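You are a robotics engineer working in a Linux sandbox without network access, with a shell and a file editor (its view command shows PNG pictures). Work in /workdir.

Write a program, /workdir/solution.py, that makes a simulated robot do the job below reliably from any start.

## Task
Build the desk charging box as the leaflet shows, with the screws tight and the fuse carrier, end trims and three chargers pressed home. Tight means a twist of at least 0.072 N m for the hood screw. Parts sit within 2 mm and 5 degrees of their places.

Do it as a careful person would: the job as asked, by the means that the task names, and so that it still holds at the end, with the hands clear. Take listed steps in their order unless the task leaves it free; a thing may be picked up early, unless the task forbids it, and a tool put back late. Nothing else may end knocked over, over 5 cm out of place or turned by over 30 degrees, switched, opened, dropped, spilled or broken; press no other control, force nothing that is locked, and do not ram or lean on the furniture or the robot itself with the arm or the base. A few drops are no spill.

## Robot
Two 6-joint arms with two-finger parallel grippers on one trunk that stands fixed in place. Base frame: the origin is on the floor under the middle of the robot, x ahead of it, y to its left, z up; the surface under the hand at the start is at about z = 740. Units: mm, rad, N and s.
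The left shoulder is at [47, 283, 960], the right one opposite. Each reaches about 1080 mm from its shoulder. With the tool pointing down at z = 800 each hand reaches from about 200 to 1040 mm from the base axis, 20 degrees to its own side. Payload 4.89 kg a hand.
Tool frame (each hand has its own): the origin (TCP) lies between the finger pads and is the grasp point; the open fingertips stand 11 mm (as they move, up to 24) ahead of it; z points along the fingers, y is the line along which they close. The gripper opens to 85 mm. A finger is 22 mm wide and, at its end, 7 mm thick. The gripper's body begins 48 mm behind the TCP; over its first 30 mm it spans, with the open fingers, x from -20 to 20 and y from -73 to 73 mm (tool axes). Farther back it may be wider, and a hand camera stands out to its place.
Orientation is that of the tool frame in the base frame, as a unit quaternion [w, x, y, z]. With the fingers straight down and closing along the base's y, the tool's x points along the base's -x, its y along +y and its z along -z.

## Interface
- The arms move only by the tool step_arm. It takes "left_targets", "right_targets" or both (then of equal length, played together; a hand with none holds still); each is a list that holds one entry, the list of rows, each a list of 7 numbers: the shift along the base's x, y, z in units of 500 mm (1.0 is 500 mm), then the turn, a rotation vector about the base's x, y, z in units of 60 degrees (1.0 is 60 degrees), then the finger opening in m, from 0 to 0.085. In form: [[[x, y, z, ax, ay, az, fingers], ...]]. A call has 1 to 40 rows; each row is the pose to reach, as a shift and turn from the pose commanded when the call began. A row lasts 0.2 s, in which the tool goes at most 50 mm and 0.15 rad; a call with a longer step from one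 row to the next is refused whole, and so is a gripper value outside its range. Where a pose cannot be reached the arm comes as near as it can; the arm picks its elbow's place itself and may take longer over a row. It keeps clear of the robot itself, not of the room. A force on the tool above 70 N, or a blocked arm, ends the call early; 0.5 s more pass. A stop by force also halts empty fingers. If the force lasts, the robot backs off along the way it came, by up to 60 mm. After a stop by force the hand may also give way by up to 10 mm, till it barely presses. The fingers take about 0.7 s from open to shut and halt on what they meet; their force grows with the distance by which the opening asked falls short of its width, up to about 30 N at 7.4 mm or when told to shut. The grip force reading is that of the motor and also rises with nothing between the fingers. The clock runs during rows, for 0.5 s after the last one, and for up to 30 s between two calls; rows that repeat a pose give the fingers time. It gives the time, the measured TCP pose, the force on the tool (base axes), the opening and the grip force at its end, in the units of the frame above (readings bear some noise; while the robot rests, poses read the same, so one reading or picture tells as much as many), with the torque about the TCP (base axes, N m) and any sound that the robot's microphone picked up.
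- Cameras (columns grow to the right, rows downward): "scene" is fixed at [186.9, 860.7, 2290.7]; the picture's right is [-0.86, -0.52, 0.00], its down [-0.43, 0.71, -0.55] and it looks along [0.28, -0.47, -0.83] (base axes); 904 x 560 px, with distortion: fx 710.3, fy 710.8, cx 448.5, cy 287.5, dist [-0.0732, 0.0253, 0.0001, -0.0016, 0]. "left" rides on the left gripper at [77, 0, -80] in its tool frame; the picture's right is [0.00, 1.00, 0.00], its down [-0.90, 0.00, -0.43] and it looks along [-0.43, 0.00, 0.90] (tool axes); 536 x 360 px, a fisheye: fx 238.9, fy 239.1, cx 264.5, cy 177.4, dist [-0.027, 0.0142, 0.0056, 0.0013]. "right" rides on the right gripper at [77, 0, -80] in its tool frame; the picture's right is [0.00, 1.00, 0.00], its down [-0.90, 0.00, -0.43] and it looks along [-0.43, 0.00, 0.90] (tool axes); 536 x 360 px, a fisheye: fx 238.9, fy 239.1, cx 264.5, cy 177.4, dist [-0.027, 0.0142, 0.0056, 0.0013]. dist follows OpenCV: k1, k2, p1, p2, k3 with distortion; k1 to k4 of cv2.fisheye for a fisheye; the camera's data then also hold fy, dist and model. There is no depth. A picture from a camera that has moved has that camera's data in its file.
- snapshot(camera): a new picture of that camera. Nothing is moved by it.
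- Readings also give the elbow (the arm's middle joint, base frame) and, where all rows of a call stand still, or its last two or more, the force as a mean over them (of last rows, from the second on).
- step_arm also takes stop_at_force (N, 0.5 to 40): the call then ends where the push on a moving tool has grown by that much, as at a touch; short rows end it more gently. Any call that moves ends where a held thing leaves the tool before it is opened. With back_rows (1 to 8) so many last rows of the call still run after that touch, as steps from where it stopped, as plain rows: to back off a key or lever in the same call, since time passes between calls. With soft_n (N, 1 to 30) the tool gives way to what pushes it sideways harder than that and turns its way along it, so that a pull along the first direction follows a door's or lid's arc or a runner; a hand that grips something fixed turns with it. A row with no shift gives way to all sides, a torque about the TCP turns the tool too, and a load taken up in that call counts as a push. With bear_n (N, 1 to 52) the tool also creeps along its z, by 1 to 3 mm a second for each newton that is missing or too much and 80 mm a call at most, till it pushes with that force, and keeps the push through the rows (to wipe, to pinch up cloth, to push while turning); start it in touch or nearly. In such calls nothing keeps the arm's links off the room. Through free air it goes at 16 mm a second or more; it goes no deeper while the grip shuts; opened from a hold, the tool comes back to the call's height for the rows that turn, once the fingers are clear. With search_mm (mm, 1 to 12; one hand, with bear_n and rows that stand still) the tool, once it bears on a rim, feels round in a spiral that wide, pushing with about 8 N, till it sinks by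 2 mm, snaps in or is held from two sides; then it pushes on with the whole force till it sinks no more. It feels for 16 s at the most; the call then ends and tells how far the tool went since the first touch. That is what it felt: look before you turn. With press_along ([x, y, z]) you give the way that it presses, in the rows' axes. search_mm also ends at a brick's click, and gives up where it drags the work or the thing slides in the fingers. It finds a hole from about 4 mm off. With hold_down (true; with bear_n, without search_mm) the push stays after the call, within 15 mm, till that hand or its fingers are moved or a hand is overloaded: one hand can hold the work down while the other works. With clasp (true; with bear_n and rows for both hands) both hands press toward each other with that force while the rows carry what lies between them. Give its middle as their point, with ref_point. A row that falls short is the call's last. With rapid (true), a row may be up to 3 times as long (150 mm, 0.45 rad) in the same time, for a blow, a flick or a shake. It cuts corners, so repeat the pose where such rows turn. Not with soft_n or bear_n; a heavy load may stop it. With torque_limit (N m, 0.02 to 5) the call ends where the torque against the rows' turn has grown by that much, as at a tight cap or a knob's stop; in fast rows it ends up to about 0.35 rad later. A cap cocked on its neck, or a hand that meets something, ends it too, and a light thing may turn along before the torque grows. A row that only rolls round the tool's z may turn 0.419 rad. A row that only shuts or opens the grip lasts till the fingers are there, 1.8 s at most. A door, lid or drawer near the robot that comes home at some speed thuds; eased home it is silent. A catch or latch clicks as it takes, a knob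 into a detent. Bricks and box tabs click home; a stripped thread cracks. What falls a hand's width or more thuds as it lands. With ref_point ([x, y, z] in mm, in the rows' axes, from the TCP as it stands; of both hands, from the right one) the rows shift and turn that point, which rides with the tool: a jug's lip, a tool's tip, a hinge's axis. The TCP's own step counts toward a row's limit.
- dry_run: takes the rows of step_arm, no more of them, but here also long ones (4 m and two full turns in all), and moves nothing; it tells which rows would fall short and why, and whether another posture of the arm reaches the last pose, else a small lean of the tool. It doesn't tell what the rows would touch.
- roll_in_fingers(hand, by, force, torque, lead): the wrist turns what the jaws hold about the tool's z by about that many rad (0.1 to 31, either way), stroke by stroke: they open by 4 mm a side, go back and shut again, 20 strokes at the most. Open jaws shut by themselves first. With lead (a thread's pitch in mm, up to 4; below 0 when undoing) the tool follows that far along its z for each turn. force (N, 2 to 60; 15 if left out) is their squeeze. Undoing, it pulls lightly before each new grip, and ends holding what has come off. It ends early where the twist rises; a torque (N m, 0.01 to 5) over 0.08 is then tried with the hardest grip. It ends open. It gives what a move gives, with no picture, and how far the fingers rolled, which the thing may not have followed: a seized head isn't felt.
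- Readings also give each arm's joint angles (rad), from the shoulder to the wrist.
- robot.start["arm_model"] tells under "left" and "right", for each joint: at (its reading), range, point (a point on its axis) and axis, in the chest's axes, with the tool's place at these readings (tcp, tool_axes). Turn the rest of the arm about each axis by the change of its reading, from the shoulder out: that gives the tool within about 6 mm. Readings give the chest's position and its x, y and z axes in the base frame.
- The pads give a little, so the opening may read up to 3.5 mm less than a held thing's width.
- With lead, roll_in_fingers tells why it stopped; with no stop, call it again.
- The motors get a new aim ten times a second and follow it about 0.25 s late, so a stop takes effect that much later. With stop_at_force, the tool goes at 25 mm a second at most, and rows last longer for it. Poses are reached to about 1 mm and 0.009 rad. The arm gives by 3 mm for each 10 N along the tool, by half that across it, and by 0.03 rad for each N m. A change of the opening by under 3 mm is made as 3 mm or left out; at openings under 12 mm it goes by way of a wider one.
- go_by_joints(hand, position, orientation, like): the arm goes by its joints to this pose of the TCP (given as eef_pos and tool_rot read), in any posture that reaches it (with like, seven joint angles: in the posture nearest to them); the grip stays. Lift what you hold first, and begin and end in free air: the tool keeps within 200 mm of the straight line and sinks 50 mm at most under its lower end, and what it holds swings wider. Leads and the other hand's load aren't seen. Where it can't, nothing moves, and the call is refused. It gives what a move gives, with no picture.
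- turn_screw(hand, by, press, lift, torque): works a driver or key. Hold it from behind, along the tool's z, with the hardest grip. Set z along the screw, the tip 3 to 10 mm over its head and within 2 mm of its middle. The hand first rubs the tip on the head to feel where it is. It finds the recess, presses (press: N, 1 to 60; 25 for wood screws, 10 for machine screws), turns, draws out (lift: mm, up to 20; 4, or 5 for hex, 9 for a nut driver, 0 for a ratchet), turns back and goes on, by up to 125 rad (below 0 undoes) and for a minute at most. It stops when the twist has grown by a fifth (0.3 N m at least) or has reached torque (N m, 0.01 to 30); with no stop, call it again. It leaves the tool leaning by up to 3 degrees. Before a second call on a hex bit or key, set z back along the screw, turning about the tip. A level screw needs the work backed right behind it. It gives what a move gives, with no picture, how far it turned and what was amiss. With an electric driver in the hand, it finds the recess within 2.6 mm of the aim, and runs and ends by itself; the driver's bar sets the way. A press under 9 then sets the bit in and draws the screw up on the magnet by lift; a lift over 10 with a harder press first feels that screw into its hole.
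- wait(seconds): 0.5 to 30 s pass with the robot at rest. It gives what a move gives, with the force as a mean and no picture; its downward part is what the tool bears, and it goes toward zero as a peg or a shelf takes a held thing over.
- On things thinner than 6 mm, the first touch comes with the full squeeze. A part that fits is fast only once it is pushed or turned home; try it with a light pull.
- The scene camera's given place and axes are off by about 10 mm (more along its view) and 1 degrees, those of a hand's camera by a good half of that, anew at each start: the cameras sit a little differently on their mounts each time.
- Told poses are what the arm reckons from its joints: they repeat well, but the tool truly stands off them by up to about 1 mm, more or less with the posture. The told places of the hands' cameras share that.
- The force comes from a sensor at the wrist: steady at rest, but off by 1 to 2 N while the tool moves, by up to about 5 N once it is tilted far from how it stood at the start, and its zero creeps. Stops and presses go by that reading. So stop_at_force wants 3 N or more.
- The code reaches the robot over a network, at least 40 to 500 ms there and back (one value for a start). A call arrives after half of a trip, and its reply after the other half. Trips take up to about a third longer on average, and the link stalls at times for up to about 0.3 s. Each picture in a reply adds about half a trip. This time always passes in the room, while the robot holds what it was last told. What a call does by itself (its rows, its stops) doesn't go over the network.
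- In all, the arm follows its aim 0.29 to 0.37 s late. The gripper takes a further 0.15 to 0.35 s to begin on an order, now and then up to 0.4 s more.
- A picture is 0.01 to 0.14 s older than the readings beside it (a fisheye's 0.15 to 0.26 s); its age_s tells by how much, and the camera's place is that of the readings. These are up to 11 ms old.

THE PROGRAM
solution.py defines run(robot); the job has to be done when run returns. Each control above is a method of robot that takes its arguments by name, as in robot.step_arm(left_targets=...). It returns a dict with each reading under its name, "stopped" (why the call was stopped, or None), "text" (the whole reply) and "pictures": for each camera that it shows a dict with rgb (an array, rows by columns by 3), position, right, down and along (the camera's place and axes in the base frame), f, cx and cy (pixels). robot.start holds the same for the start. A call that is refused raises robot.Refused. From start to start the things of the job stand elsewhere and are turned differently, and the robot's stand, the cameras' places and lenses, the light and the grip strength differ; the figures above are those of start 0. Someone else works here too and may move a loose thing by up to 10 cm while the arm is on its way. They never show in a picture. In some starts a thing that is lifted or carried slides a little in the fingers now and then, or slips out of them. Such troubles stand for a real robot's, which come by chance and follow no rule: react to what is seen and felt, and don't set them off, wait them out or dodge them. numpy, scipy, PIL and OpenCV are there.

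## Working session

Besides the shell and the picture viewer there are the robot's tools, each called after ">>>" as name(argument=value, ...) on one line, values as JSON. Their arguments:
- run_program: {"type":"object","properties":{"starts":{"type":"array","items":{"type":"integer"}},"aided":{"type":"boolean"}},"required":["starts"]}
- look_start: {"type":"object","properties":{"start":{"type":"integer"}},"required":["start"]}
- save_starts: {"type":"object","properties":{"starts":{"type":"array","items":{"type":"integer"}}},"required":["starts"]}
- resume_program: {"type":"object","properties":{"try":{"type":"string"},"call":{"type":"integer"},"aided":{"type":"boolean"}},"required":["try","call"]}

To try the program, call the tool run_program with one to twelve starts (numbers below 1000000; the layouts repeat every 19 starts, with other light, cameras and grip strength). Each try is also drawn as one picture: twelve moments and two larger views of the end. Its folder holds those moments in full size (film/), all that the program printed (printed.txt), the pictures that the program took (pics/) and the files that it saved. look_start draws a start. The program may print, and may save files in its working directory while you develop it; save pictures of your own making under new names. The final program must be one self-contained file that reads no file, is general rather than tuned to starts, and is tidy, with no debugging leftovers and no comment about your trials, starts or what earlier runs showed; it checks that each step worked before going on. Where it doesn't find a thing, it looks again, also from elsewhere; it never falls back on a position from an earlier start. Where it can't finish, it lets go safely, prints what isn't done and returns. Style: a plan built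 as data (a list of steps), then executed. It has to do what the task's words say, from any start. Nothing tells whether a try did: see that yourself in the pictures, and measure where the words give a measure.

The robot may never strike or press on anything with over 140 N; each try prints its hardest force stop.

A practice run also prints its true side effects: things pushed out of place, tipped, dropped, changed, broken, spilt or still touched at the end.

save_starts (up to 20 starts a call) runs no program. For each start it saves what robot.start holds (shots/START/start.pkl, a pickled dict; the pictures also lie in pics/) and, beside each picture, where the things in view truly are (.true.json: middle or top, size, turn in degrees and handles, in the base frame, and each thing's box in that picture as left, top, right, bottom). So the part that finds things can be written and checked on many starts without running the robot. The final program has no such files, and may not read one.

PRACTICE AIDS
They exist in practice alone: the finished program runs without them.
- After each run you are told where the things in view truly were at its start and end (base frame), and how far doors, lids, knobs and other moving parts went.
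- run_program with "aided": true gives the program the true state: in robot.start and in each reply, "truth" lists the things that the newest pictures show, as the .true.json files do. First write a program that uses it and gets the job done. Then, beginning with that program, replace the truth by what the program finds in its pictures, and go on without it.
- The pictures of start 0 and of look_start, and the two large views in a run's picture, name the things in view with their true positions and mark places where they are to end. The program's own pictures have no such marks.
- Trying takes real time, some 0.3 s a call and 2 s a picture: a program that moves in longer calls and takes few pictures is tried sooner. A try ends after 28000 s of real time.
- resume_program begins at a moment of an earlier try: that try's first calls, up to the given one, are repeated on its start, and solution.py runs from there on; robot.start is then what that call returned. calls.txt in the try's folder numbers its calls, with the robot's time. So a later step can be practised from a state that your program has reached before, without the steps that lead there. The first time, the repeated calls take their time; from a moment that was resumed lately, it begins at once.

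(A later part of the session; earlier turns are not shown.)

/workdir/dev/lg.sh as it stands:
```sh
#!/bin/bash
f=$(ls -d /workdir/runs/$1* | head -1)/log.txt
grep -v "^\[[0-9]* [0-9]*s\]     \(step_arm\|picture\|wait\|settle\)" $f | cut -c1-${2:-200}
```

```bash
cd /workdir; cat src/n_screwer.py
```

```text
# ---------------------------------------------------------------- screws and driver

HOOD_TOP = FLOOR + 39
SCREW_STARTED, SCREW_HOME = 6.0, 12.0   # depths of a screw's tip under the hood's top
BIT_TIP, STAND_TOP = 5.5, 70.0
TIGHT = 0.072


class Screwer(Fitter):
    """Starts the screws with the fingers and tightens them with the driver."""

    driver_home = None  # the driver's pose in its stand

    def find_hole(self, hole, radius, views, others):
        spot = dark_spot(hole, radius, views, others)
        log("  hole", None if spot is None else (spot - hole[:3, 3]).round(1))
        return hole if spot is None else pose(hole[:3, :3], spot)

    def stir(self, arm, radius):
        """Under a light push, moves the held screw round in small circles and rolls it to and fro."""
        axis, angles = arm.tool @ inverse(arm.grip), np.linspace(0, 4 * np.pi, 17)
        circles = [moved(about(axis, turn(Z, 20 * np.sin(a / 2))) @ arm.tool,
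                         radius * np.array([np.cos(a), np.sin(a), 0]))
                   for a in angles]
        arm.bear(4, [*circles, arm.tool, arm.tool])

    def stands_in(self, screw, mouth):
        """Notes it if a screw that was thought to be loose stands in this hole."""
        tip = carry(inverse(self.one("foot").place @ mouth), screw.place[:3, 3])
        if screw in self.lying() and tilt(screw.place) < 15 and np.hypot(*tip[:2]) < 5 and tip[2] < 1 - SCREW_STARTED:
            screw.seat = mouth @ shift(z=max(tip[2], -SCREW_HOME))
            self.place_box(self.one("foot").place)
        return screw.seat is not None

    def start(self, step):
        """Stands a screw in its hole, far enough in for it to stay upright."""
        foot, screw, mouth = self.one("foot"), self.choose("screw"), shift(*step.seat[:2], HOOD_TOP)
        self.locate(foot)
        if self.stands_in(screw, mouth):
            return
        started, side, before = mouth @ shift(z=-7), np.sign(step.seat[1]), foot.place
        ways = [(grasp, foot.place @ started @ turn(Z, 90 * side - np.degrees(np.arctan2(*grasp.tool[1::-1, 3]))))
                for grasp in head_grasps()]
        hold = self.fetch(screw, self.holds(screw, ways))
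        arm, attitude = hold.arm, pose((inverse(before) @ hold.target)[:3, :3])

        def tool_for(point):
            return moved(foot.place @ attitude, point - foot.place[:3, 3]) @ arm.grip

        self.go(arm, tool_for(carry(foot.place @ mouth, 14 * Z)))
        views, carried = self.look_past(arm)
        self.see_box(views, carried)
        hole = self.find_hole(foot.place @ mouth, 2.8, views, carried)
        beside = carry(hole, (0, 7.5 * side, 0))
        arm.slide(tool_for(beside + 5 * Z), pace=10)
        if not arm.feel(tool_for(beside - 5 * Z), pace=1):
            raise Trouble("the screw's tip does not find the hood")
        log("  probe", (arm.tool - tool_for(beside))[:3, 3].round(1))
        arm.grip = shift(z=(arm.tool - tool_for(beside))[2, 3]) @ arm.grip
        for _ in range(4):
            arm.send([*arm.line(arm.tool, moved(arm.tool, 8 * Z), 4), tool_for(carry(hole, 13 * Z))])
            hole = self.find_hole(hole, 2.8, *self.look_past(arm))
            goal = tool_for(hole[:3, 3])
            arm.settle(moved(goal, 2 * Z), within=0.5)
            arm.feel(moved(goal, -11 * Z), pace=1)
            log("  touch", (arm.tool - goal)[:3, 3].round(1))
            for radius in (1.2, 1.8):
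                if -arm.above(goal) < SCREW_STARTED:
                    self.stir(arm, radius)
                    log("  stirred", (arm.tool - goal)[:3, 3].round(1), arm.force)
            if -arm.above(goal) > SCREW_STARTED:
                self.let_go(arm, 3.0)
                screw.place = foot.place @ started
                self.see_screw(screw, self.close_views(screw, arm), Boxes())
                screw.seat, screw.doubtful = started, False
                return
        raise Trouble("the screw does not go into its hole")

    def see_screw(self, screw, views, carried):
        """Where the head of a screw that should stand in its hole is."""
        seen = glints(carry(screw.place, 13 * Z), 11, views, Boxes.union([carried, self.screens(screw)]))
        score, found = fit_screw(screw.place, seen, (3, 3, 0.01, 1e-3, 1e-3, 1e-3))
        log("HEAD %.2f" % score, rel(screw.place, found))
        if score < 0.55 or gap(screw.place, found)[0] > 5:
            screw.seat, screw.doubtful = None, True
            raise Trouble("the screw does not stand in its hole")
        return found[:2, 3]

    # ---- the driver

    def driving(self, arm, grip, screw):
        """The handiest pose of the driver with its tip on the hood's top at this screw, or None."""
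        obstacles, trials = self.obstacles(self.one("driver")), []
        for yaw in range(0, 360, 15):
            place = flat(*screw.place[:2, 3], TABLE + HOOD_TOP - BIT_TIP, yaw)
            tools = place @ grip, moved(place @ grip, 40 * Z)
            if (all(self.posture_fits(arm, tool, obstacles, 15) for tool in tools)
                    and hand_boxes(OPEN).at(tools[0]).clearance(obstacles) > 15):
                joints = arm.solve(tools[1])
                trials.append((abs(joints[2] - 1.5) + abs(joints[4] - np.pi / 2) + 0.3 * abs(joints[5]), place))
        return min(trials, key=lambda trial: trial[0])[1] if trials else None

    def take_driver(self, screw):
        """Takes the driver with a hold that reaches this screw, and as many of the others as can be."""
        driver = self.one("driver")
        self.locate(self.one("stand"))
        self.locate(driver)
        if self.driver_home is None:
            self.driver_home = turn(Z, heading(inverse(self.one("stand").place) @ driver.place))
        holds = []
        for arm, grasp in itertools.product(self.arms, driver_grasps()):
            missed = [other for other in self.all("screw") if self.driving(arm, grasp.tool, other) is None]
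            stretched = arm.solve(moved(driver.place @ grasp.tool, 105 * Z)) is None
            if screw not in missed:
                holds.append(Pick(arm, grasp, 7.0, grasp.cost + 3 * len(missed) + stretched))
        return self.fetch(driver, cheapest(holds)).arm

    def tighten(self, step):
        """Runs a started screw home. The driver starts when it is pushed and clicks when the screw is tight."""
        screw, arm = self.seated(step), self.driver_hand()
        self.locate(self.one("foot"))
        if arm is None or self.troubles > 1 or self.driving(arm, arm.grip, screw) is None:
            self.free_hands()
            arm = self.take_driver(screw)
        place = self.driving(arm, arm.grip, screw)
        if place is None:
            raise Trouble("the driver does not reach the screw")
        self.go(arm, moved(place, 38 * Z) @ arm.grip)
        views, carried = self.look_past(arm)
        self.see_box(views, carried)
        place[:2, 3] = self.see_screw(screw, views, carried)
        arm.slide(moved(place, 14 * Z) @ arm.grip, pace=8)
        self.check_hold(arm)
        arm.settle(moved(place, 14 * Z) @ arm.grip)
        goal, idle = place @ arm.grip, arm.torque[2]
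        arm.feel(moved(goal, -2 * Z), pace=1)
        log("  touch", (arm.tool - goal)[:3, 3].round(1))
        first = arm.tool
        for radius in (0, 0, 0, 1.5, 2.5, 3.5):
            self.jiggle(arm, radius, 14) if radius else arm.bear(14)
            log("  drive", (arm.tool - goal)[:3, 3].round(1), arm.force, arm.torque[2] - idle)
            if "click" in arm.text:
                break
        tight = arm.torque[2] - idle > TIGHT and arm.above(goal) < 2.5
        screw.seat = shift(*step.seat[:2], max(screw.seat[2, 3] + arm.above(first), step.seat[2]))
        self.draw_out(arm, idle)
        self.place_box(self.one("foot").place)
        if not tight:
            raise Trouble("the screw did not come tight")
        screw.seat, screw.fast = shift(*step.seat), True

    def draw_out(self, arm, idle):
        """Takes the push and then the twist off the bit, so that it leaves the screw without lifting the box."""
        arm.slide(moved(arm.tool, 0.3 * Z))
        log("  eased", arm.force, arm.torque[2] - idle)
        for _ in range(8):
            if arm.torque[2] - idle < 0.04:
                break
            arm.send([about(arm.tool @ inverse(arm.grip), turn(Z, 0.7)) @ arm.tool] * 2)
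            log("  untwist", arm.force, arm.torque[2] - idle)
        arm.slide(moved(arm.tool, 6 * Z), pace=1)
        log("  out", arm.force, arm.torque[2] - idle)
        arm.slide(moved(arm.tool, 20 * Z), pace=10)

    def driver_hand(self):
        """The hand that holds the driver from behind, or None."""
        arm = self.holder(self.one("driver"))
        return arm if arm and tilt(arm.grip) > 135 else None

    def driver_stowed(self):
        driver = self.one("driver")
        return (driver in self.lying() and tilt(driver.place) < 10
                and np.linalg.norm(driver.place[:3, 3] - self.one("stand").place[:3, 3]) < 10)

    def free_hands(self):
        if self.driver_hand():
            self.stow_driver()
        super().free_hands()

    def stow_driver(self, _step=None):
        """Stands the driver in its stand as it stood."""
        driver, stand = self.one("driver"), self.one("stand")
        self.locate(stand)
        ways = [(grasp, stand.place @ self.driver_home) for grasp in driver_grasps()]
        arm, depth = self.driver_hand() or self.fetch(driver, self.holds(driver, ways)).arm, STAND_TOP - BIT_TIP
        ways = [self.driver_home @ turn(Z, yaw) for yaw in (0, 10, -10, 20, -20)]
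        home = next((way for height in (depth + 20, depth + 12) for way in ways
                     if arm.solve(moved(stand.place @ way @ arm.grip, height * Z)) is not None), ways[0])
        self.go(arm, moved(stand.place @ home @ arm.grip, (depth + 12) * Z))
        views, carried = self.look_past(arm)
        score, place = hunt(stand.shape, stand.place, views, Boxes.union([self.screens(stand), carried]),
                            nudges(stand.place, 9), ON_TABLE)
        log("  stand %.2f" % score, rel(stand.place, place))
        if score < 0.6 * trusted("stand"):
            stand.doubtful = True
            raise Trouble("the stand does not show where it was")
        stand.place = place
        hole = self.find_hole(stand.place @ shift(z=STAND_TOP), 4.0, views, carried)
        goal = hole @ shift(z=-STAND_TOP) @ home @ arm.grip
        arm.settle(moved(goal, (depth + 4) * Z))
        arm.feel(moved(goal, -4 * Z), pace=3)
        log("  touch", (arm.tool - goal)[:3, 3].round(1), arm.force)
        for radius in (1.5, 2.5):
            if arm.above(goal) > 6:
                self.jiggle(arm, radius)
                arm.feel(moved(arm.tool, -(arm.above(goal) + 4) * Z), pace=3)
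                log("  jiggled", (arm.tool - goal)[:3, 3].round(1), arm.force)
        if arm.above(goal) > 6:
            arm.slide(moved(goal, (depth + 12) * Z), pace=10)
            raise Trouble("the driver does not go into its stand")
        self.let_go(arm, 7.0)
        self.locate(driver)
```

```bash
cd /workdir; dev/lg.sh 045_start130 220 | sed -n '360,372p;392,398p;420,458p;492,570p' | cut -c1-200
```

```text
[556 1712s] DONE start screw no truth
[556 1712s] RSS 295
[556 1712s] snap 556 {}
[556 1712s] STEP start screw (-160, 15, 35.0) 0
[556 1742s] take screw right 4.1 [ -6.5   3.8 -17.4] y-30.0 t0.0 7.0
[559 1751s]   confirm 0.00 [ 0.08 -0.05 -0.  ] [-0. -0. -0.]
[559 1751s] TROUBLE start screw the screw does not show where it was
[559 1751s] STEP start screw (-160, 15, 35.0) 1
[565 1762s] examine screw 0.96 [ 831.9 -145.2  756.4] y-144.7 t180.0
[565 1790s] take screw right 8.694393261448909 [-22.8  -0.   18.8] y-174.3 t102.0 7.0
[567 1798s]   confirm 0.93 [ 0.14 -0.61 -0.21] [ 2.2  0.2 -0.4]
[575 1809s] set aside screw [ 508.3 -286.6  743.8] y-1.2 t78.0
[585 1824s] examine screw 0.97 [ 508.6 -287.7  742. ] y2.7 t78.0
[626 1881s] STEP start screw (178, -15, 35.0) 0
[626 1886s] take screw right 4.1 [ -4.8   5.7 -17.4] y-50.0 t0.0 7.0
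[629 1892s]   confirm 0.39 [ 0.14  0.18 -0.  ] [-0. -0.  0.]
[629 1892s] TROUBLE start screw the screw does not show where it was
[629 1892s] STEP start screw (178, -15, 35.0) 1
[635 1899s] examine screw 0.95 [ 831.8 -144.9  756.4] y-114.8 t180.0
[635 1909s] take screw right 8.698860204004895 [-20.9   0.6  27.6] y18.2 t102.0 7.0
[698 2001s] snap 698 {}
[698 2001s] STEP start screw (178, 15, 35.0) 0
[698 2002s] take screw right 4.1 [ -7.    2.6 -17.4] y-20.0 t0.0 7.0
[702 2007s]   confirm 0.51 [0.25 0.06 0.01] [-0. -0.  0.]
[702 2007s] TROUBLE start screw the screw does not show where it was
[702 2007s] STEP start screw (178, 15, 35.0) 1
[704 2008s] searching screw
[711 2016s]   blob brass 0.58 [ 831. -144.]
[717 2024s] small screw 0.95 [ 831.8 -145.2  756.4] y-133.9 t180.0
[717 2024s] take screw right 4.1 [ -5.7   4.8 -17.4] y-40.0 t0.0 7.0
[719 2027s]   confirm 0.48 [ 0.06  0.33 -0.  ] [-0. -0.  0.]
[719 2027s] TROUBLE start screw the screw does not show where it was
[719 2027s] STEP start screw (178, 15, 35.0) 2
[725 2033s] examine screw 0.95 [ 834.7 -142.2  729.6] y-133.2 t16.5
[725 2038s] take screw right 8.649623515017499 [-11.5  -4.   34.9] y39.4 t163.5 7.0
[727 2042s]   confirm 0.00 [-0. -0. -0.] [ 0. -0. -0.]
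[727 2042s] TROUBLE start screw the screw does not show where it was
[727 2042s] STEP start screw (178, 15, 35.0) 3
[734 2050s] examine screw 0.94 [ 831.8 -145.1  756.4] y-174.4 t180.0
[734 2051s] take screw right 4.1 [ -1.3   7.4 -17.4] y-80.0 t0.0 7.0
[736 2053s]   confirm 0.50 [0.3 0.1 0. ] [-0. -0. -0.]
[741 2058s]   in hand 0.83 [-0.26  0.77  0.05] [-0.  0.  0.]
[741 2058s] hand over to 8.8 [-0.  -3.5 36.3] y90.0 t180.0 at [593.8  -5.6 929.3] y43.7 t85.3
[744 2063s]   in hand 0.82 [ 0.11 -1.04  0.14] [-0.  0. -0.]
[748 2072s]   head felt [-0.   0.3  2.8]
[751 2075s]   taker sees 0.93 [0.38 0.32 0.  ] [ 0. -0.  0.]
[759 2084s]   in hand 0.94 [-0.06  0.32 -0.08] [-0. -0.  0.]
[762 2092s]   in hand 0.94 [-0.05  0.3   0.06] [0. 0. 0.]
[762 2093s]   box 0.79 [0.54 0.21 0.05] [0.  0.  0.3]
[762 2093s]   hole [-0.4 -0.5 -0. ]
[764 2097s]   probe [-0.   0.2 -0.7]
[766 2100s]   in hand 0.94 [0.01 0.53 0.04] [0. 0. 0.]
[766 2100s]   hole [0.3 0.1 0. ]
[770 2106s]   touch [-0.2 -0.  -7. ]
[777 2113s] HEAD 0.96 [ 0.15  0.1  -0.  ] [ 0. -0.  0.]
[777 2113s] DONE start screw no truth
[777 2113s] RSS 295
[777 2113s] snap 777 {}
[777 2113s] STEP tighten screw (-160, -15, 35.0) 0
[825 2200s] RSS 295
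[825 2200s] snap 825 {}
[825 2200s] STEP tighten screw (178, -15, 35.0) 0
[827 2203s]   in hand 0.72 [ 0.79  0.07 -0.02] [ 0.  -0.3 -0.1]
[827 2204s]   box 0.73 [ 0.03 -1.41 -0.01] [ 0.  -0.  -0.2]
[827 2204s] HEAD 0.74 [ 1.19 -1.15  0.  ] [-0. -0. -0.]
[829 2207s]   in hand 0.70 [-0.06  0.13  0.04] [ 0. -0.  0.]
[833 2212s]   touch [-0.4 -0.7  8.5]
[834 2216s]   drive [0.2 1.2 5.4] [-1.2  1.5  4.9] 0.02
[835 2220s]   drive [-0.2 -0.2  3.3] [-1.7 -1.2  9.5] 0.03
[836 2224s]   drive [-0.6  0.1  3.3] [-2.2  0.3 11. ] 0.0
[837 2230s]   drive [-0.1  0.1  3.2] [-1.5 -0.5  9.8] 0.06
[838 2236s]   drive [0.2 0.7 3.1] [-1.   1.  10.3] 0.01
[839 2242s]   drive [0.1 0.8 3.1] [-1.5  0.9  8.8] -0.01
[840 2244s]   eased [-1.4  0.2  9. ] 0.0
[841 2247s]   out [-1.8 -0.8 -4.3] 0.05
[842 2248s] TROUBLE tighten screw the screw did not come tight
[842 2248s] STEP tighten screw (178, -15, 35.0) 1
[846 2251s]   in hand 0.70 [-2.86  1.1   0.49] [ 0.3  0.9 -0. ]
[846 2252s]   box 0.72 [-0.06  0.03 -0.01] [ 0. -0.  0.]
[846 2252s] HEAD 0.75 [ 1.4  -1.73 -0.  ] [-0.  0. -0.]
[848 2255s]   in hand 0.70 [-0.37 -0.16  0.04] [-0.   0.1 -0.1]
[851 2260s]   touch [-0.2 -0.1  3.8]
[852 2263s]   drive [0.3 0.2 3.7] [-2.4 -0.8 12.8] -0.03
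[853 2267s]   drive [-0.3 -0.3  3.7] [-2.4 -1.  12.9] 0.030000000000000002
[854 2271s]   drive [ 0.3 -0.3  3.7] [-1.5 -0.6 10.3] 0.0
[855 2277s]   drive [ 0.1 -0.1  3.6] [-1.4 -0.1 12.9] -0.02
[856 2283s]   drive [0.2 0.4 3.6] [-1.6  0.   9.9] 0.0
[857 2289s]   drive [0.6 0.6 3.2] [-2.  -0.2 13.1] 0.0
[858 2291s]   eased [-0.7  0.4  9.5] 0.009999999999999998
[859 2293s]   out [-1.9  0.1 -4. ] -0.03
[860 2295s] TROUBLE tighten screw the screw did not come tight
[860 2295s] STEP tighten screw (178, -15, 35.0) 2
[864 2300s]   in hand 0.65 [-4.03  0.09  0.39] [ 0.1  1.1 -0. ]
[864 2300s]   stand 0.70 [ 1.15  0.55 -0.  ] [-0.   0.  -0.2]
[864 2300s]   hole [-0.6  0.3 -0. ]
[868 2307s]   touch [0.4 0.1 0.6] [-0.6  0.  -2. ]
[874 2314s] examine driver 0.66 [ 968.4 -227.9  740.6] y-11.8 t0.2
[874 2317s] take driver right 42.0 [ -2.6   0.  207.9] y180.0 t160.0 7.0
[876 2320s]   confirm 0.75 [ 0.1   0.38 -0.33] [0.1 0.1 0.1]
[881 2326s]   in hand 0.66 [-0.3  -1.07  0.18] [-0.3  0.2  0.2]
[883 2330s]   in hand 0.72 [ 0.24  0.07 -0.1 ] [-0.  -0.   0.1]
[883 2331s]   box 0.73 [ 0.16 -0.07 -0.01] [ 0. -0. -0.]
[883 2331s] HEAD 0.65 [ 1.41 -2.03 -0.  ] [-0.  0. -0.]
[885 2333s]   in hand 0.69 [0.29 0.1  0.04] [ 0.  -0.1 -0.1]
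[887 2337s]   touch [-0.  -0.1  3.6]
[888 2341s]   drive [-0.1  0.1  3.5] [-2.1 -1.3 12.4] 0.0
[889 2345s]   drive [-0.3  0.6  3.6] [-1.9 -0.2 10. ] -0.009999999999999998
[890 2349s]   drive [ 0.7 -0.1  3.7] [-0.4 -1.3  9. ] 0.04000000000000001
[891 2355s]   drive [0.4 0.1 3.7] [-1.8 -1.6 12.1] 0.03
[892 2362s]   drive [0.4 0.6 3.6] [-1.3 -0.7 12.3] 0.010000000000000002
[893 2369s]   drive [0.5 0.3 3.5] [-0.2 -0.8  9.6] 0.03
[894 2371s]   eased [-0.7 -1.2 10.8] 0.03
[895 2374s]   out [-1.8 -1.  -5.3] 0.03
[896 2375s] TROUBLE tighten screw the screw did not come tight
[896 2375s] STEP tighten screw (178, -15, 35.0) 3
[900 2381s]   in hand 0.67 [-2.72  0.56  0.2 ] [ 0.2  0.8 -0.2]
[900 2381s]   stand 0.71 [ 0.48 -0.13  0.  ] [-0.   0.   0.2]
[900 2381s]   hole None
[903 2387s]   touch [0.2 0.2 0.8] [-1.8  0.2 -1.5]
[909 2394s] examine driver 0.59 [ 970.4 -228.2  740.8] y-11.3 t0.2
[909 2396s] take driver right 42.0 [ -2.6   0.  207.9] y180.0 t160.0 7.0
[911 2399s]   confirm 0.70 [-0.52  0.19 -0.21] [ 0.1  0.4 -0.1]
[916 2404s]   in hand 0.66 [-1.76  0.64 -0.1 ] [ 0.2  0.7 -0.1]
[918 2408s]   in hand 0.71 [ 0.3   0.32 -0.04] [ 0.1 -0.1  0.1]
[918 2408s]   box 0.72 [-0.07  0.26 -0.  ] [ 0. -0. -0.]
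[918 2408s] HEAD 0.63 [ 2.16 -1.83  0.  ] [ 0. -0.  0.]
[920 2411s]   in hand 0.70 [ 0.11 -0.1  -0.03] [-0.  -0.  -0.2]
[922 2415s]   touch [ 0.3 -0.   3.7]
[923 2419s]   drive [0.8 1.2 0.4] [-0.5  0.9 10.4] 0.62
[924 2420s]   eased [-0.1  0.4 10.3] 0.39
[925 2422s]   untwist [0.4 0.5 9.6] 0.10999999999999999
[926 2424s]   untwist [-0.3 -0.4 10.1] 0.060000000000000005
[927 2425s]   untwist [ 0.1 -0.3  9.3] 0.04
[928 2427s]   untwist [-0.4  0.6  9.5] 0.019999999999999997
[929 2430s]   out [ 0.6  1.6 -1.4] -0.04
[930 2431s] DONE tighten screw no truth
[930 2431s] RSS 295
[930 2431s] snap 930 {}
```

```bash
cd /workdir; cat dev/lg.sh; for s in $(seq 129 140); do echo "== $s"; dev/lg.sh 045_start$s 200 | awk '/STEP tighten/{on=1} /STEP stow/{on=0} on' | grep -E "HEAD|touch|drive |TROUBLE" | cut -d']' -f2- | tr '\n' '|' | sed 's/| *HEAD/\nHEAD/g' | sed 's/  */ /g' | cut -c1-260; echo; done
```

```text
#!/bin/bash
f=$(ls -d /workdir/runs/$1* | head -1)/log.txt
grep -v "^\[[0-9]* [0-9]*s\]     \(step_arm\|picture\|wait\|settle\)" $f | cut -c1-${2:-200}
== 129
 HEAD 0.87 [-0.29 -0.61 -0. ] [-0. 0. 0.]| touch [-0.5 0.2 6.7]| drive [-0.5 0.3 4.2] [-0.6 -0.6 9.4] 0.010000000000000002| drive [-0.2 1.1 0.6] [ 0.1 -0.6 9.8] 0.33999999999999997| drive [-0.3 0.7 0.6] [-0.1 -1.1 12.2] 0.31999999999999995
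HEAD 0.86 [-0.14 -0.7 -0. ] [-0. 0. -0.]| touch [0.5 0.2 6.5]| drive [0.2 0.2 3.9] [-0.3 -0.8 8.9] 0.01| drive [0.2 0.6 0.5] [ 0.9 -0.2 10.3] 0.69
HEAD 0.86 [-1.5 -1.1 -0. ] [-0. 0. -0.]| touch [ 0.4 -0.3 6.7]| drive [ 0.1 -0.3 4.2] [-0.6 -2.4 10.2] 0.010000000000000009| drive [-0.1 0.2 0.7] [-0.5 -1.2 10.5] 0.7000000000000001| drive [-0. 0. 0.7] [-0.9 -2.4 12.1] 0.28
HEAD 0.86 [-0.75 -0.84 -0. ] [-0. 0. -0.]| touch [-0. -0.2 6. ]| drive [-0. 0.3 3.1] [-1.5 -1.3 8.5] -0.009999999999999995| drive [-0. 0.8 0.6] [-0.4 -0.6 9.8] 0.65|

== 130
 HEAD 0.79 [ 0.91 -0.07 0. ] [-0. -0. -0.]| touch [0.3 0.1 5.9]| drive [0.4 0. 2.7] [-0.7 -0.8 8.6] -0.01| drive [0.2 0. 0.9] [-1. -0.8 11.4] 0.43
HEAD 0.76 [1.42 0.43 0. ] [-0. -0. 0.]| touch [-0.1 -0.1 5.7]| drive [-1. -0.1 3. ] [-0.6 0.2 9. ] 0.019999999999999997| drive [-1.1 -0.5 0.9] [-1.1 -0.1 11.2] 0.49
HEAD 0.74 [ 1.19 -1.15 0. ] [-0. -0. -0.]| touch [-0.4 -0.7 8.5]| drive [0.2 1.2 5.4] [-1.2 1.5 4.9] 0.02| drive [-0.2 -0.2 3.3] [-1.7 -1.2 9.5] 0.03| drive [-0.6 0.1 3.3] [-2.2 0.3 11. ] 0.0| drive [-0.1 0.1 3.2] [-1.5 -0.5 9.8] 0.06| drive [0.2 0.7 3.1] [-1.
HEAD 0.75 [ 1.4 -1.73 -0. ] [-0. 0. -0.]| touch [-0.2 -0.1 3.8]| drive [0.3 0.2 3.7] [-2.4 -0.8 12.8] -0.03| drive [-0.3 -0.3 3.7] [-2.4 -1. 12.9] 0.030000000000000002| drive [ 0.3 -0.3 3.7] [-1.5 -0.6 10.3] 0.0| drive [ 0.1 -0.1 3.6] [-1.4 -0.1 12.9] -0.02| d
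HEAD 0.65 [ 1.41 -2.03 -0. ] [-0. 0. -0.]| touch [-0. -0.1 3.6]| drive [-0.1 0.1 3.5] [-2.1 -1.3 12.4] 0.0| drive [-0.3 0.6 3.6] [-1.9 -0.2 10. ] -0.009999999999999998| drive [ 0.7 -0.1 3.7] [-0.4 -1.3 9. ] 0.04000000000000001| drive [0.4 0.1 3.7] [-1.8 -1.6 1
HEAD 0.63 [ 2.16 -1.83 0. ] [ 0. -0. 0.]| touch [ 0.3 -0. 3.7]| drive [0.8 1.2 0.4] [-0.5 0.9 10.4] 0.62
HEAD 0.78 [ 1.12 -0.81 0. ] [-0. -0. 0.]| touch [-0.3 -0.4 8.5]| drive [0.8 1.1 5.7] [-0.9 1.2 6.8] 0.019999999999999997| drive [0.4 0.9 0.5] [-0.7 0.9 9.3] 0.45| drive [ 0.3 -0.2 0.4] [-0.7 0.2 9.6] 0.29000000000000004|

== 131
 HEAD 0.87 [ 0.51 -0.92 -0. ] [-0. -0. 0.]| touch [0.2 0.2 5.6]| drive [-0.2 -0. 5.3] [ 0.5 0.6 10.3] -0.24| drive [-0.3 -0. 5.1] [ 0.8 1. 10.4] -0.26| drive [-0.1 0.3 3.5] [0.5 0.5 8.8] 0.01| drive [-0.3 0.3 0.3] [ 0. 0. 10.] 0.49
HEAD 0.87 [ 0.35 -0.89 -0. ] [-0. 0. -0.]| touch [ 0.4 -0.1 6.2]| drive [-0.4 -0.1 4.4] [-0.3 -0.3 8.7] 0.03| drive [-0.1 0.2 1.8] [-0.5 0.2 9.1] 0.0| drive [ 0.1 -0.1 0.5] [-0.3 0.6 10.8] 0.43
HEAD 0.86 [ 0.14 -0.49 -0. ] [-0. 0. -0.]| touch [-0.2 -0.8 6.2]| drive [0.1 0. 4.1] [-0.2 0.6 8.6] 0.03| drive [-0.1 0.1 1.9] [-0.1 1. 8.9] 0.019999999999999997| drive [0.3 0.6 0.4] [-0.2 1.1 9.9] 0.38
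HEAD 0.86 [ 0.2 -0.41 -0. ] [-0. -0. -0.]| touch [0.3 0.4 6.2]| drive [0.1 0.8 4.4] [0.4 0.6 8.1] 0.05| drive [0.5 0.4 1.6] [-0.5 1.2 8.6] 0.019999999999999997| drive [0.1 0.4 0.5] [0.6 1. 9.4] 0.38|

== 132
 HEAD 0.88 [ 0.12 -1.5 -0. ] [-0. -0. 0.]| touch [ 0.6 -0.3 6.5]| drive [ 0.3 -0.2 3.8] [-1.1 -0.9 8.5] 0.01| drive [-0.1 0. 0.6] [-1. -0.6 9.6] 0.61
HEAD 0.88 [-0.06 -1.08 -0. ] [-0. -0. 0.]| touch [0.2 0.6 6.2]| drive [-0.4 -0.1 3.8] [-0.1 1.4 9. ] 0.010000000000000002| drive [-0.8 0.6 0.6] [-0.3 1.1 9.4] 0.68| drive [-0.1 0.7 0.5] [-0.2 -0.1 9.5] 0.32
HEAD 0.88 [-0.13 -1.31 -0. ] [-0. -0. 0.]| touch [ 0. -0.2 6.5]| drive [0.1 0.7 4.1] [-1.1 0.8 8.5] -0.009999999999999998| drive [0.1 0.7 0.8] [-0.1 1.2 9.7] 0.42000000000000004| drive [0.3 0.5 0.8] [-0.5 0.5 11. ] 0.27
HEAD 0.88 [ 0.03 -1.02 -0. ] [-0. -0. -0.]| touch [-0.1 0.5 6.4]| drive [-0. 0.7 4. ] [-1.6 0.5 7.7] -0.010000000000000002| drive [-0. 0.2 0.7] [-0.5 0.2 9.3] 0.17| drive [-0.2 0.4 0.7] [-0.4 0. 10.6] 0.31000000000000005|

== 133
 HEAD 0.83 [ 0.99 -1.5 -0. ] [ 0. -0. -0.]| touch [0.5 0.5 6.4]| drive [0.6 0.4 4.2] [-0.4 0.7 9.1] -0.020000000000000004| drive [-0.1 0.2 0.7] [0.4 1.5 7.4] -0.05| drive [0.4 0.6 0.5] [-0.2 0.2 10.3] 0.33999999999999997
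HEAD 0.75 [ 1.24 -1.86 -0. ] [ 0. 0. -0.]| touch [-0.2 -0.4 8.2]| drive [1.1 0.3 3.9] [2.2 1.6 8.5] 0.03| drive [0.8 0.5 0.4] [0.8 2.9 8.4] 0.05| drive [-0.1 1.6 -0.1] [-0.9 4. 11.3] 0.25
HEAD 0.85 [ 0.88 -1.44 -0. ] [ 0. 0. -0.]| touch [ 0.5 -0.4 6.6]| drive [ 0.1 -0.6 3.8] [0.4 1.2 8.9] -0.010000000000000002| drive [ 0.8 -0.2 0.7] [0.4 0.5 9.4] 0.020000000000000004| drive [0.3 0.1 0.6] [ 0.3 1.3 10.1] 0.34
HEAD 0.78 [ 1.13 -1.96 -0. ] [0. 0. 0.]| touch [ 0.1 -0. 8.3]| drive [-0.1 0.2 4.6] [-0.2 0.8 9.6] 0.0| drive [0.2 0.3 1.6] [-0.4 0.3 10.1] 0.05| drive [0.1 0.9 0.5] [ 0.4 0.2 11. ] 0.37|

== 134
 HEAD 0.88 [ 0.72 -0.53 -0. ] [-0. -0. 0.]| touch [-0.2 0.8 5.8]| drive [-0. 0.4 3.2] [-1.4 0.7 9.2] 0.0| drive [-0. 0.2 -0. ] [-0.9 1.4 8.9] 0.13| drive [ 0.1 0.2 -0.1] [-0.9 1.2 10.9] 0.30000000000000004
HEAD 0.90 [ 0.6 -0.6 -0. ] [-0. -0. -0.]| touch [0.4 0.6 5.6]| drive [-0.5 0.6 3.6] [-0.8 0.5 9. ] 0.010000000000000002| drive [ 0.1 0.8 -0.2] [-0.1 0.4 8.7] 0.2| drive [ 0.3 0.9 -0.3] [-0.4 0.2 12.3] 0.3
HEAD 0.87 [-0.03 -0.58 -0. ] [-0. -0. 0.]| touch [-0. -0.4 6.2]| drive [0.3 0. 3.8] [-1.3 0.1 8.5] 0.0| drive [ 0.3 -0.1 0.2] [-0.7 0.4 7.6] 0.06| drive [-0. 0.2 0.1] [ 0.2 0.2 10.4] 0.33
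HEAD 0.88 [ 0.06 -0.44 -0. ] [-0. -0. 0.]| touch [-0.2 0.1 7.9]| drive [-0.1 -0.2 3.3] [0.2 0.6 8.4] -0.01| drive [0.1 0.2 0.1] [-0.3 0.6 10. ] 0.16| drive [-0.3 0.4 0.1] [ 0.1 0. 10.3] 0.29000000000000004|

== 135
 HEAD 0.81 [ 0.4 1.2 -0. ] [ 0. -0. 0.]| touch [0. 0.7 5.8]| drive [0. 0.5 3.6] [ 0.3 -0.1 8.9] 0.05| drive [0.5 0.3 0.1] [0.4 0.3 7.3] 0.21| drive [0. 0.4 0.1] [ 0.5 0.3 11.1] 0.36
HEAD 0.84 [ 0.49 1.06 -0. ] [ 0. -0. -0.]| touch [-0.2 -0.2 5.6]| drive [-0.4 -0. 3.6] [-0.6 0. 9.6] 0.009999999999999998| drive [ 0. 0.2 -0. ] [1. 0.1 7.1] 0.16| drive [ 0.3 0.3 -0.1] [-0.5 0.2 11.6] 0.30000000000000004
HEAD 0.81 [-0.66 1.24 -0. ] [ 0. 0. -0.]| touch [0.4 0.4 5.4]| drive [-0. 0.2 3.2] [ 0.4 0.3 10.3] 0.09| drive [ 0.4 0.2 -0.4] [0.6 0.9 8.8] 0.23| drive [-0. 0.2 -0.4] [ 0.7 0.1 10.4] 0.37
HEAD 0.80 [-0.75 1.03 -0. ] [0. 0. 0.]| touch [0. 0.1 5.7]| drive [-0.1 0. 2.9] [0.5 0.7 9. ] 0.0| drive [ 0. 0.3 -0.1] [0.5 0.4 9.1] 0.16| drive [ 0. 0.5 -0.1] [ 0.2 0. 10.4] 0.3|

== 136
 HEAD 0.87 [ 0.46 1.15 -0. ] [ 0. -0. 0.]| touch [0.3 0.1 6.6]| drive [0.2 0.1 4.2] [2. 0.2 9.2] 0.060000000000000005| drive [0.2 0.4 0.5] [1.8 0.9 8.3] 0.58| drive [ 0.1 -0.3 0.7] [ 2.3 0.7 10.6] 0.33
HEAD 0.86 [ 0.89 1.39 -0. ] [0. 0. 0.]| touch [0.8 0.2 6.4]| drive [0.8 0.2 3.9] [1.5 1.5 8.9] -0.07| drive [0.6 0.6 0.6] [ 1.6 1.1 10.7] 0.69| drive [0.5 0.3 0.5] [ 1.8 1. 10. ] 0.26
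HEAD 0.86 [-0.25 0.86 -0. ] [0. 0. 0.]| touch [ 0.2 -0.3 6.6]| drive [ 0.2 -0.1 4. ] [ 1.6 -0.1 8.7] 0.04| drive [-0.5 -0.1 0.9] [ 0.8 2. 10. ] 0.61
HEAD 0.85 [-0.17 1.22 -0. ] [0. 0. 0.]| touch [0.8 0.4 6.3]| drive [0.5 0.1 3.8] [0.6 0.6 8.3] -0.030000000000000006| drive [0.4 0.6 0.6] [ 1.2 1.1 11. ] 0.56|

== 137
 HEAD 0.84 [ 1.05 -1.1 -0. ] [-0. -0. -0.]| touch [-0.3 0.2 6.3]| drive [-0.4 0.5 3.9] [ 0.3 -0.7 9.4] 0.04| drive [-0.4 0.6 0.4] [ 0.2 -0.2 8.3] 0.18| drive [-0.1 -0.3 0.4] [ 1.2 -0.2 10.9] 0.33
HEAD 0.77 [ 1.81 -1.38 -0. ] [-0. 0. -0.]| touch [ 0.3 -0.2 8.4]| drive [-0.6 0.3 5.7] [-0.4 0.9 10.4] -0.019999999999999997| drive [ 0.1 -0.5 3.6] [ 1.4 -0.9 11.5] -0.010000000000000002| drive [-0.2 -0.5 3.6] [ 0.4 -1.4 11.1] 0.0| drive [-0.7 0.4 0.3] [ 1.5 1
HEAD 0.81 [ 0.77 -0.83 -0. ] [-0. -0. -0.]| touch [0.1 0.1 8.3]| drive [0.6 0.1 5.8] [ 0.4 -0.2 9.5] 0.009999999999999995| drive [0.8 0.2 0.3] [2. 0.8 4.9] 0.08| drive [0.6 0.4 0.2] [ 1.7 0.9 10.8] 0.34
HEAD 0.81 [ 0.71 -0.7 -0. ] [-0. 0. 0.]| touch [-0. 0.2 8.4]| drive [-0. 0.9 5.9] [-1. -0.2 10.5] 0.030000000000000006| drive [0.1 0.6 3.6] [-0.6 -0.4 12.2] 0.04000000000000001| drive [0.6 0.4 3.6] [-0.4 -0.4 11.2] 0.0| drive [0.1 0.5 3.6] [-0.2 0.7 9.3] -0.03

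== 138
 HEAD 0.88 [-0.08 0.01 0. ] [ 0. 0. -0.]| touch [ 0.5 -0.1 6.8]| drive [0.6 0.2 4.2] [0.5 0.4 9.7] 0.02| drive [0.8 0.5 0.8] [ 0.5 -0.2 9.7] 0.7| drive [0.8 0.3 0.8] [0.4 0.4 9.3] 0.24000000000000002
HEAD 0.90 [ 0.01 -0.02 -0. ] [ 0. 0. -0.]| touch [0.1 0.5 6.7]| drive [0.5 0.6 3.6] [0.1 0.2 7.9] 0.02| drive [0.5 0.5 0.9] [ 0.5 -1.1 10.4] 0.53| drive [ 0.3 -0. 0.9] [ 0.8 0.3 10.1] 0.26
HEAD 0.89 [-0.78 0.46 0. ] [0. 0. 0.]| touch [ 0.1 -0.2 6.9]| drive [-0.2 0.2 4.6] [ 0.3 -0.4 8.7] 0.02| drive [-0.5 0.2 0.9] [0.6 0.6 7.9] 0.42| drive [0.3 0.4 0.9] [ 0.2 0. 10.1] 0.26
HEAD 0.88 [-1.3 0.6 0. ] [ 0. 0. -0.]| touch [-0. -0.1 6.6]| drive [-0.4 -0.3 4.2] [ 0.1 -0.6 8.4] 0.03| drive [-0.6 0.1 0.8] [0.8 0. 9.6] 0.7100000000000001| drive [-0. -0.1 0.6] [ 0.2 -0.3 9.4] 0.26|

== 139
 HEAD 0.89 [ 0.63 -0.79 -0. ] [-0. 0. -0.]| touch [-0.3 -0.4 8.5]| drive [-1.1 0.6 6.1] [-0.7 0. 9.7] 0.01| drive [-0.1 0.4 0.6] [0.2 0.5 6.9] 0.5| drive [0.1 0.1 0.6] [-0.1 0.3 10.8] 0.35000000000000003
HEAD 0.90 [ 0.22 -0.52 -0. ] [-0. -0. 0.]| touch [ 0.3 -0.1 5.5]| drive [0. 0.3 3.2] [-0.1 -0.7 8.3] 0.07| drive [-0.2 0.6 0.8] [0.1 1. 9.3] 0.71| drive [0. 0.4 0.8] [-0.7 -0.9 11.9] 0.32
HEAD 0.89 [-0.5 -0.93 -0. ] [-0. -0. 0.]| touch [0.6 0.4 6.3]| drive [ 0.6 -0.1 4.1] [-0.9 0.7 9.5] 0.03| drive [1.1 0.6 0.6] [0. 0.7 7.6] 0.13| drive [0.7 0.2 0.5] [ 0.5 0.9 10.8] 0.35000000000000003
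HEAD 0.88 [-0.54 -0.83 -0. ] [-0. -0. -0.]| touch [-0.3 -0. 6.3]| drive [0.3 0.1 4.1] [-1.4 -0.6 8.8] 0.06999999999999999| drive [0.5 0.2 0.5] [-1.9 -0.7 9.3] 0.08| drive [ 0.3 -0.1 0.4] [-0.2 0. 10.8] 0.35000000000000003|

== 140
 HEAD 0.90 [-0.54 0.86 -0. ] [ 0. 0. -0.]| touch [-0.2 -0.6 6.8]| drive [-0.7 -0.1 4.3] [-0.4 -1.6 9.2] 0.039999999999999994| drive [-0.4 0.2 0.7] [ 0.8 0.6 11.6] 0.69| drive [-0.2 0.4 0.7] [-0.4 -0.9 9.3] 0.33999999999999997
HEAD 0.89 [-0.62 1.18 -0. ] [0. 0. 0.]| touch [0.2 0.5 6.8]| drive [0. 0.9 4.5] [-1.1 -0.4 8.8] 0.039999999999999994| drive [-0.1 0.3 1. ] [-0.8 0.4 9.9] 0.25| drive [0. 0.4 0.9] [-0.3 0.1 11.1] 0.33999999999999997
HEAD 0.88 [-1.22 0.32 0. ] [0. 0. 0.]| touch [0.6 0.1 6.9]| drive [-0.1 0.3 4.5] [-0.6 -0.9 8. ] -0.010000000000000002| drive [-0.1 0.6 0.9] [ 1. -0.2 10. ] 0.47000000000000003| drive [0.2 0.4 0.9] [ 0.6 -0.8 9.6] 0.3
HEAD 0.89 [-1.31 0.06 0. ] [0. 0. 0.]| touch [ 0.2 -0.2 7. ]| drive [0.3 0. 4.7] [-1.2 -1.6 10.4] -0.010000000000000002| drive [-0.3 0.1 1. ] [ 0.3 -0.7 10. ] 0.58| drive [0.2 0. 1. ] [-0.3 -0.8 10.6] 0.29000000000000004|
```

```bash
cd /workdir; python3 dev/final.py; cmp solution.py dev/final_v2.py && echo same; wc -l solution.py; grep -n -E "log\(|open\(|pickle|truth" solution.py | head
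```

```text
3022 lines
same
3022 solution.py
544:# Ranges of log(red / green), log(green / blue) and brightness, with the table's grey as the unit.
564:    logs = np.log(colours + 0.04)
932:    yellow = np.log(colours[..., :2].mean(2) / colours[..., 2])
1034:    tints = np.diff(np.log(colours))
1759:            red, yellow = -np.diff(np.log(view.colours(line[seen]).mean(0) + 0.04))
2443:        def is_open(way):
2450:        return [way for way in sorted(ways, key=room, reverse=True) if room(way) > room(0 * X) + 2 and is_open(way)]
```

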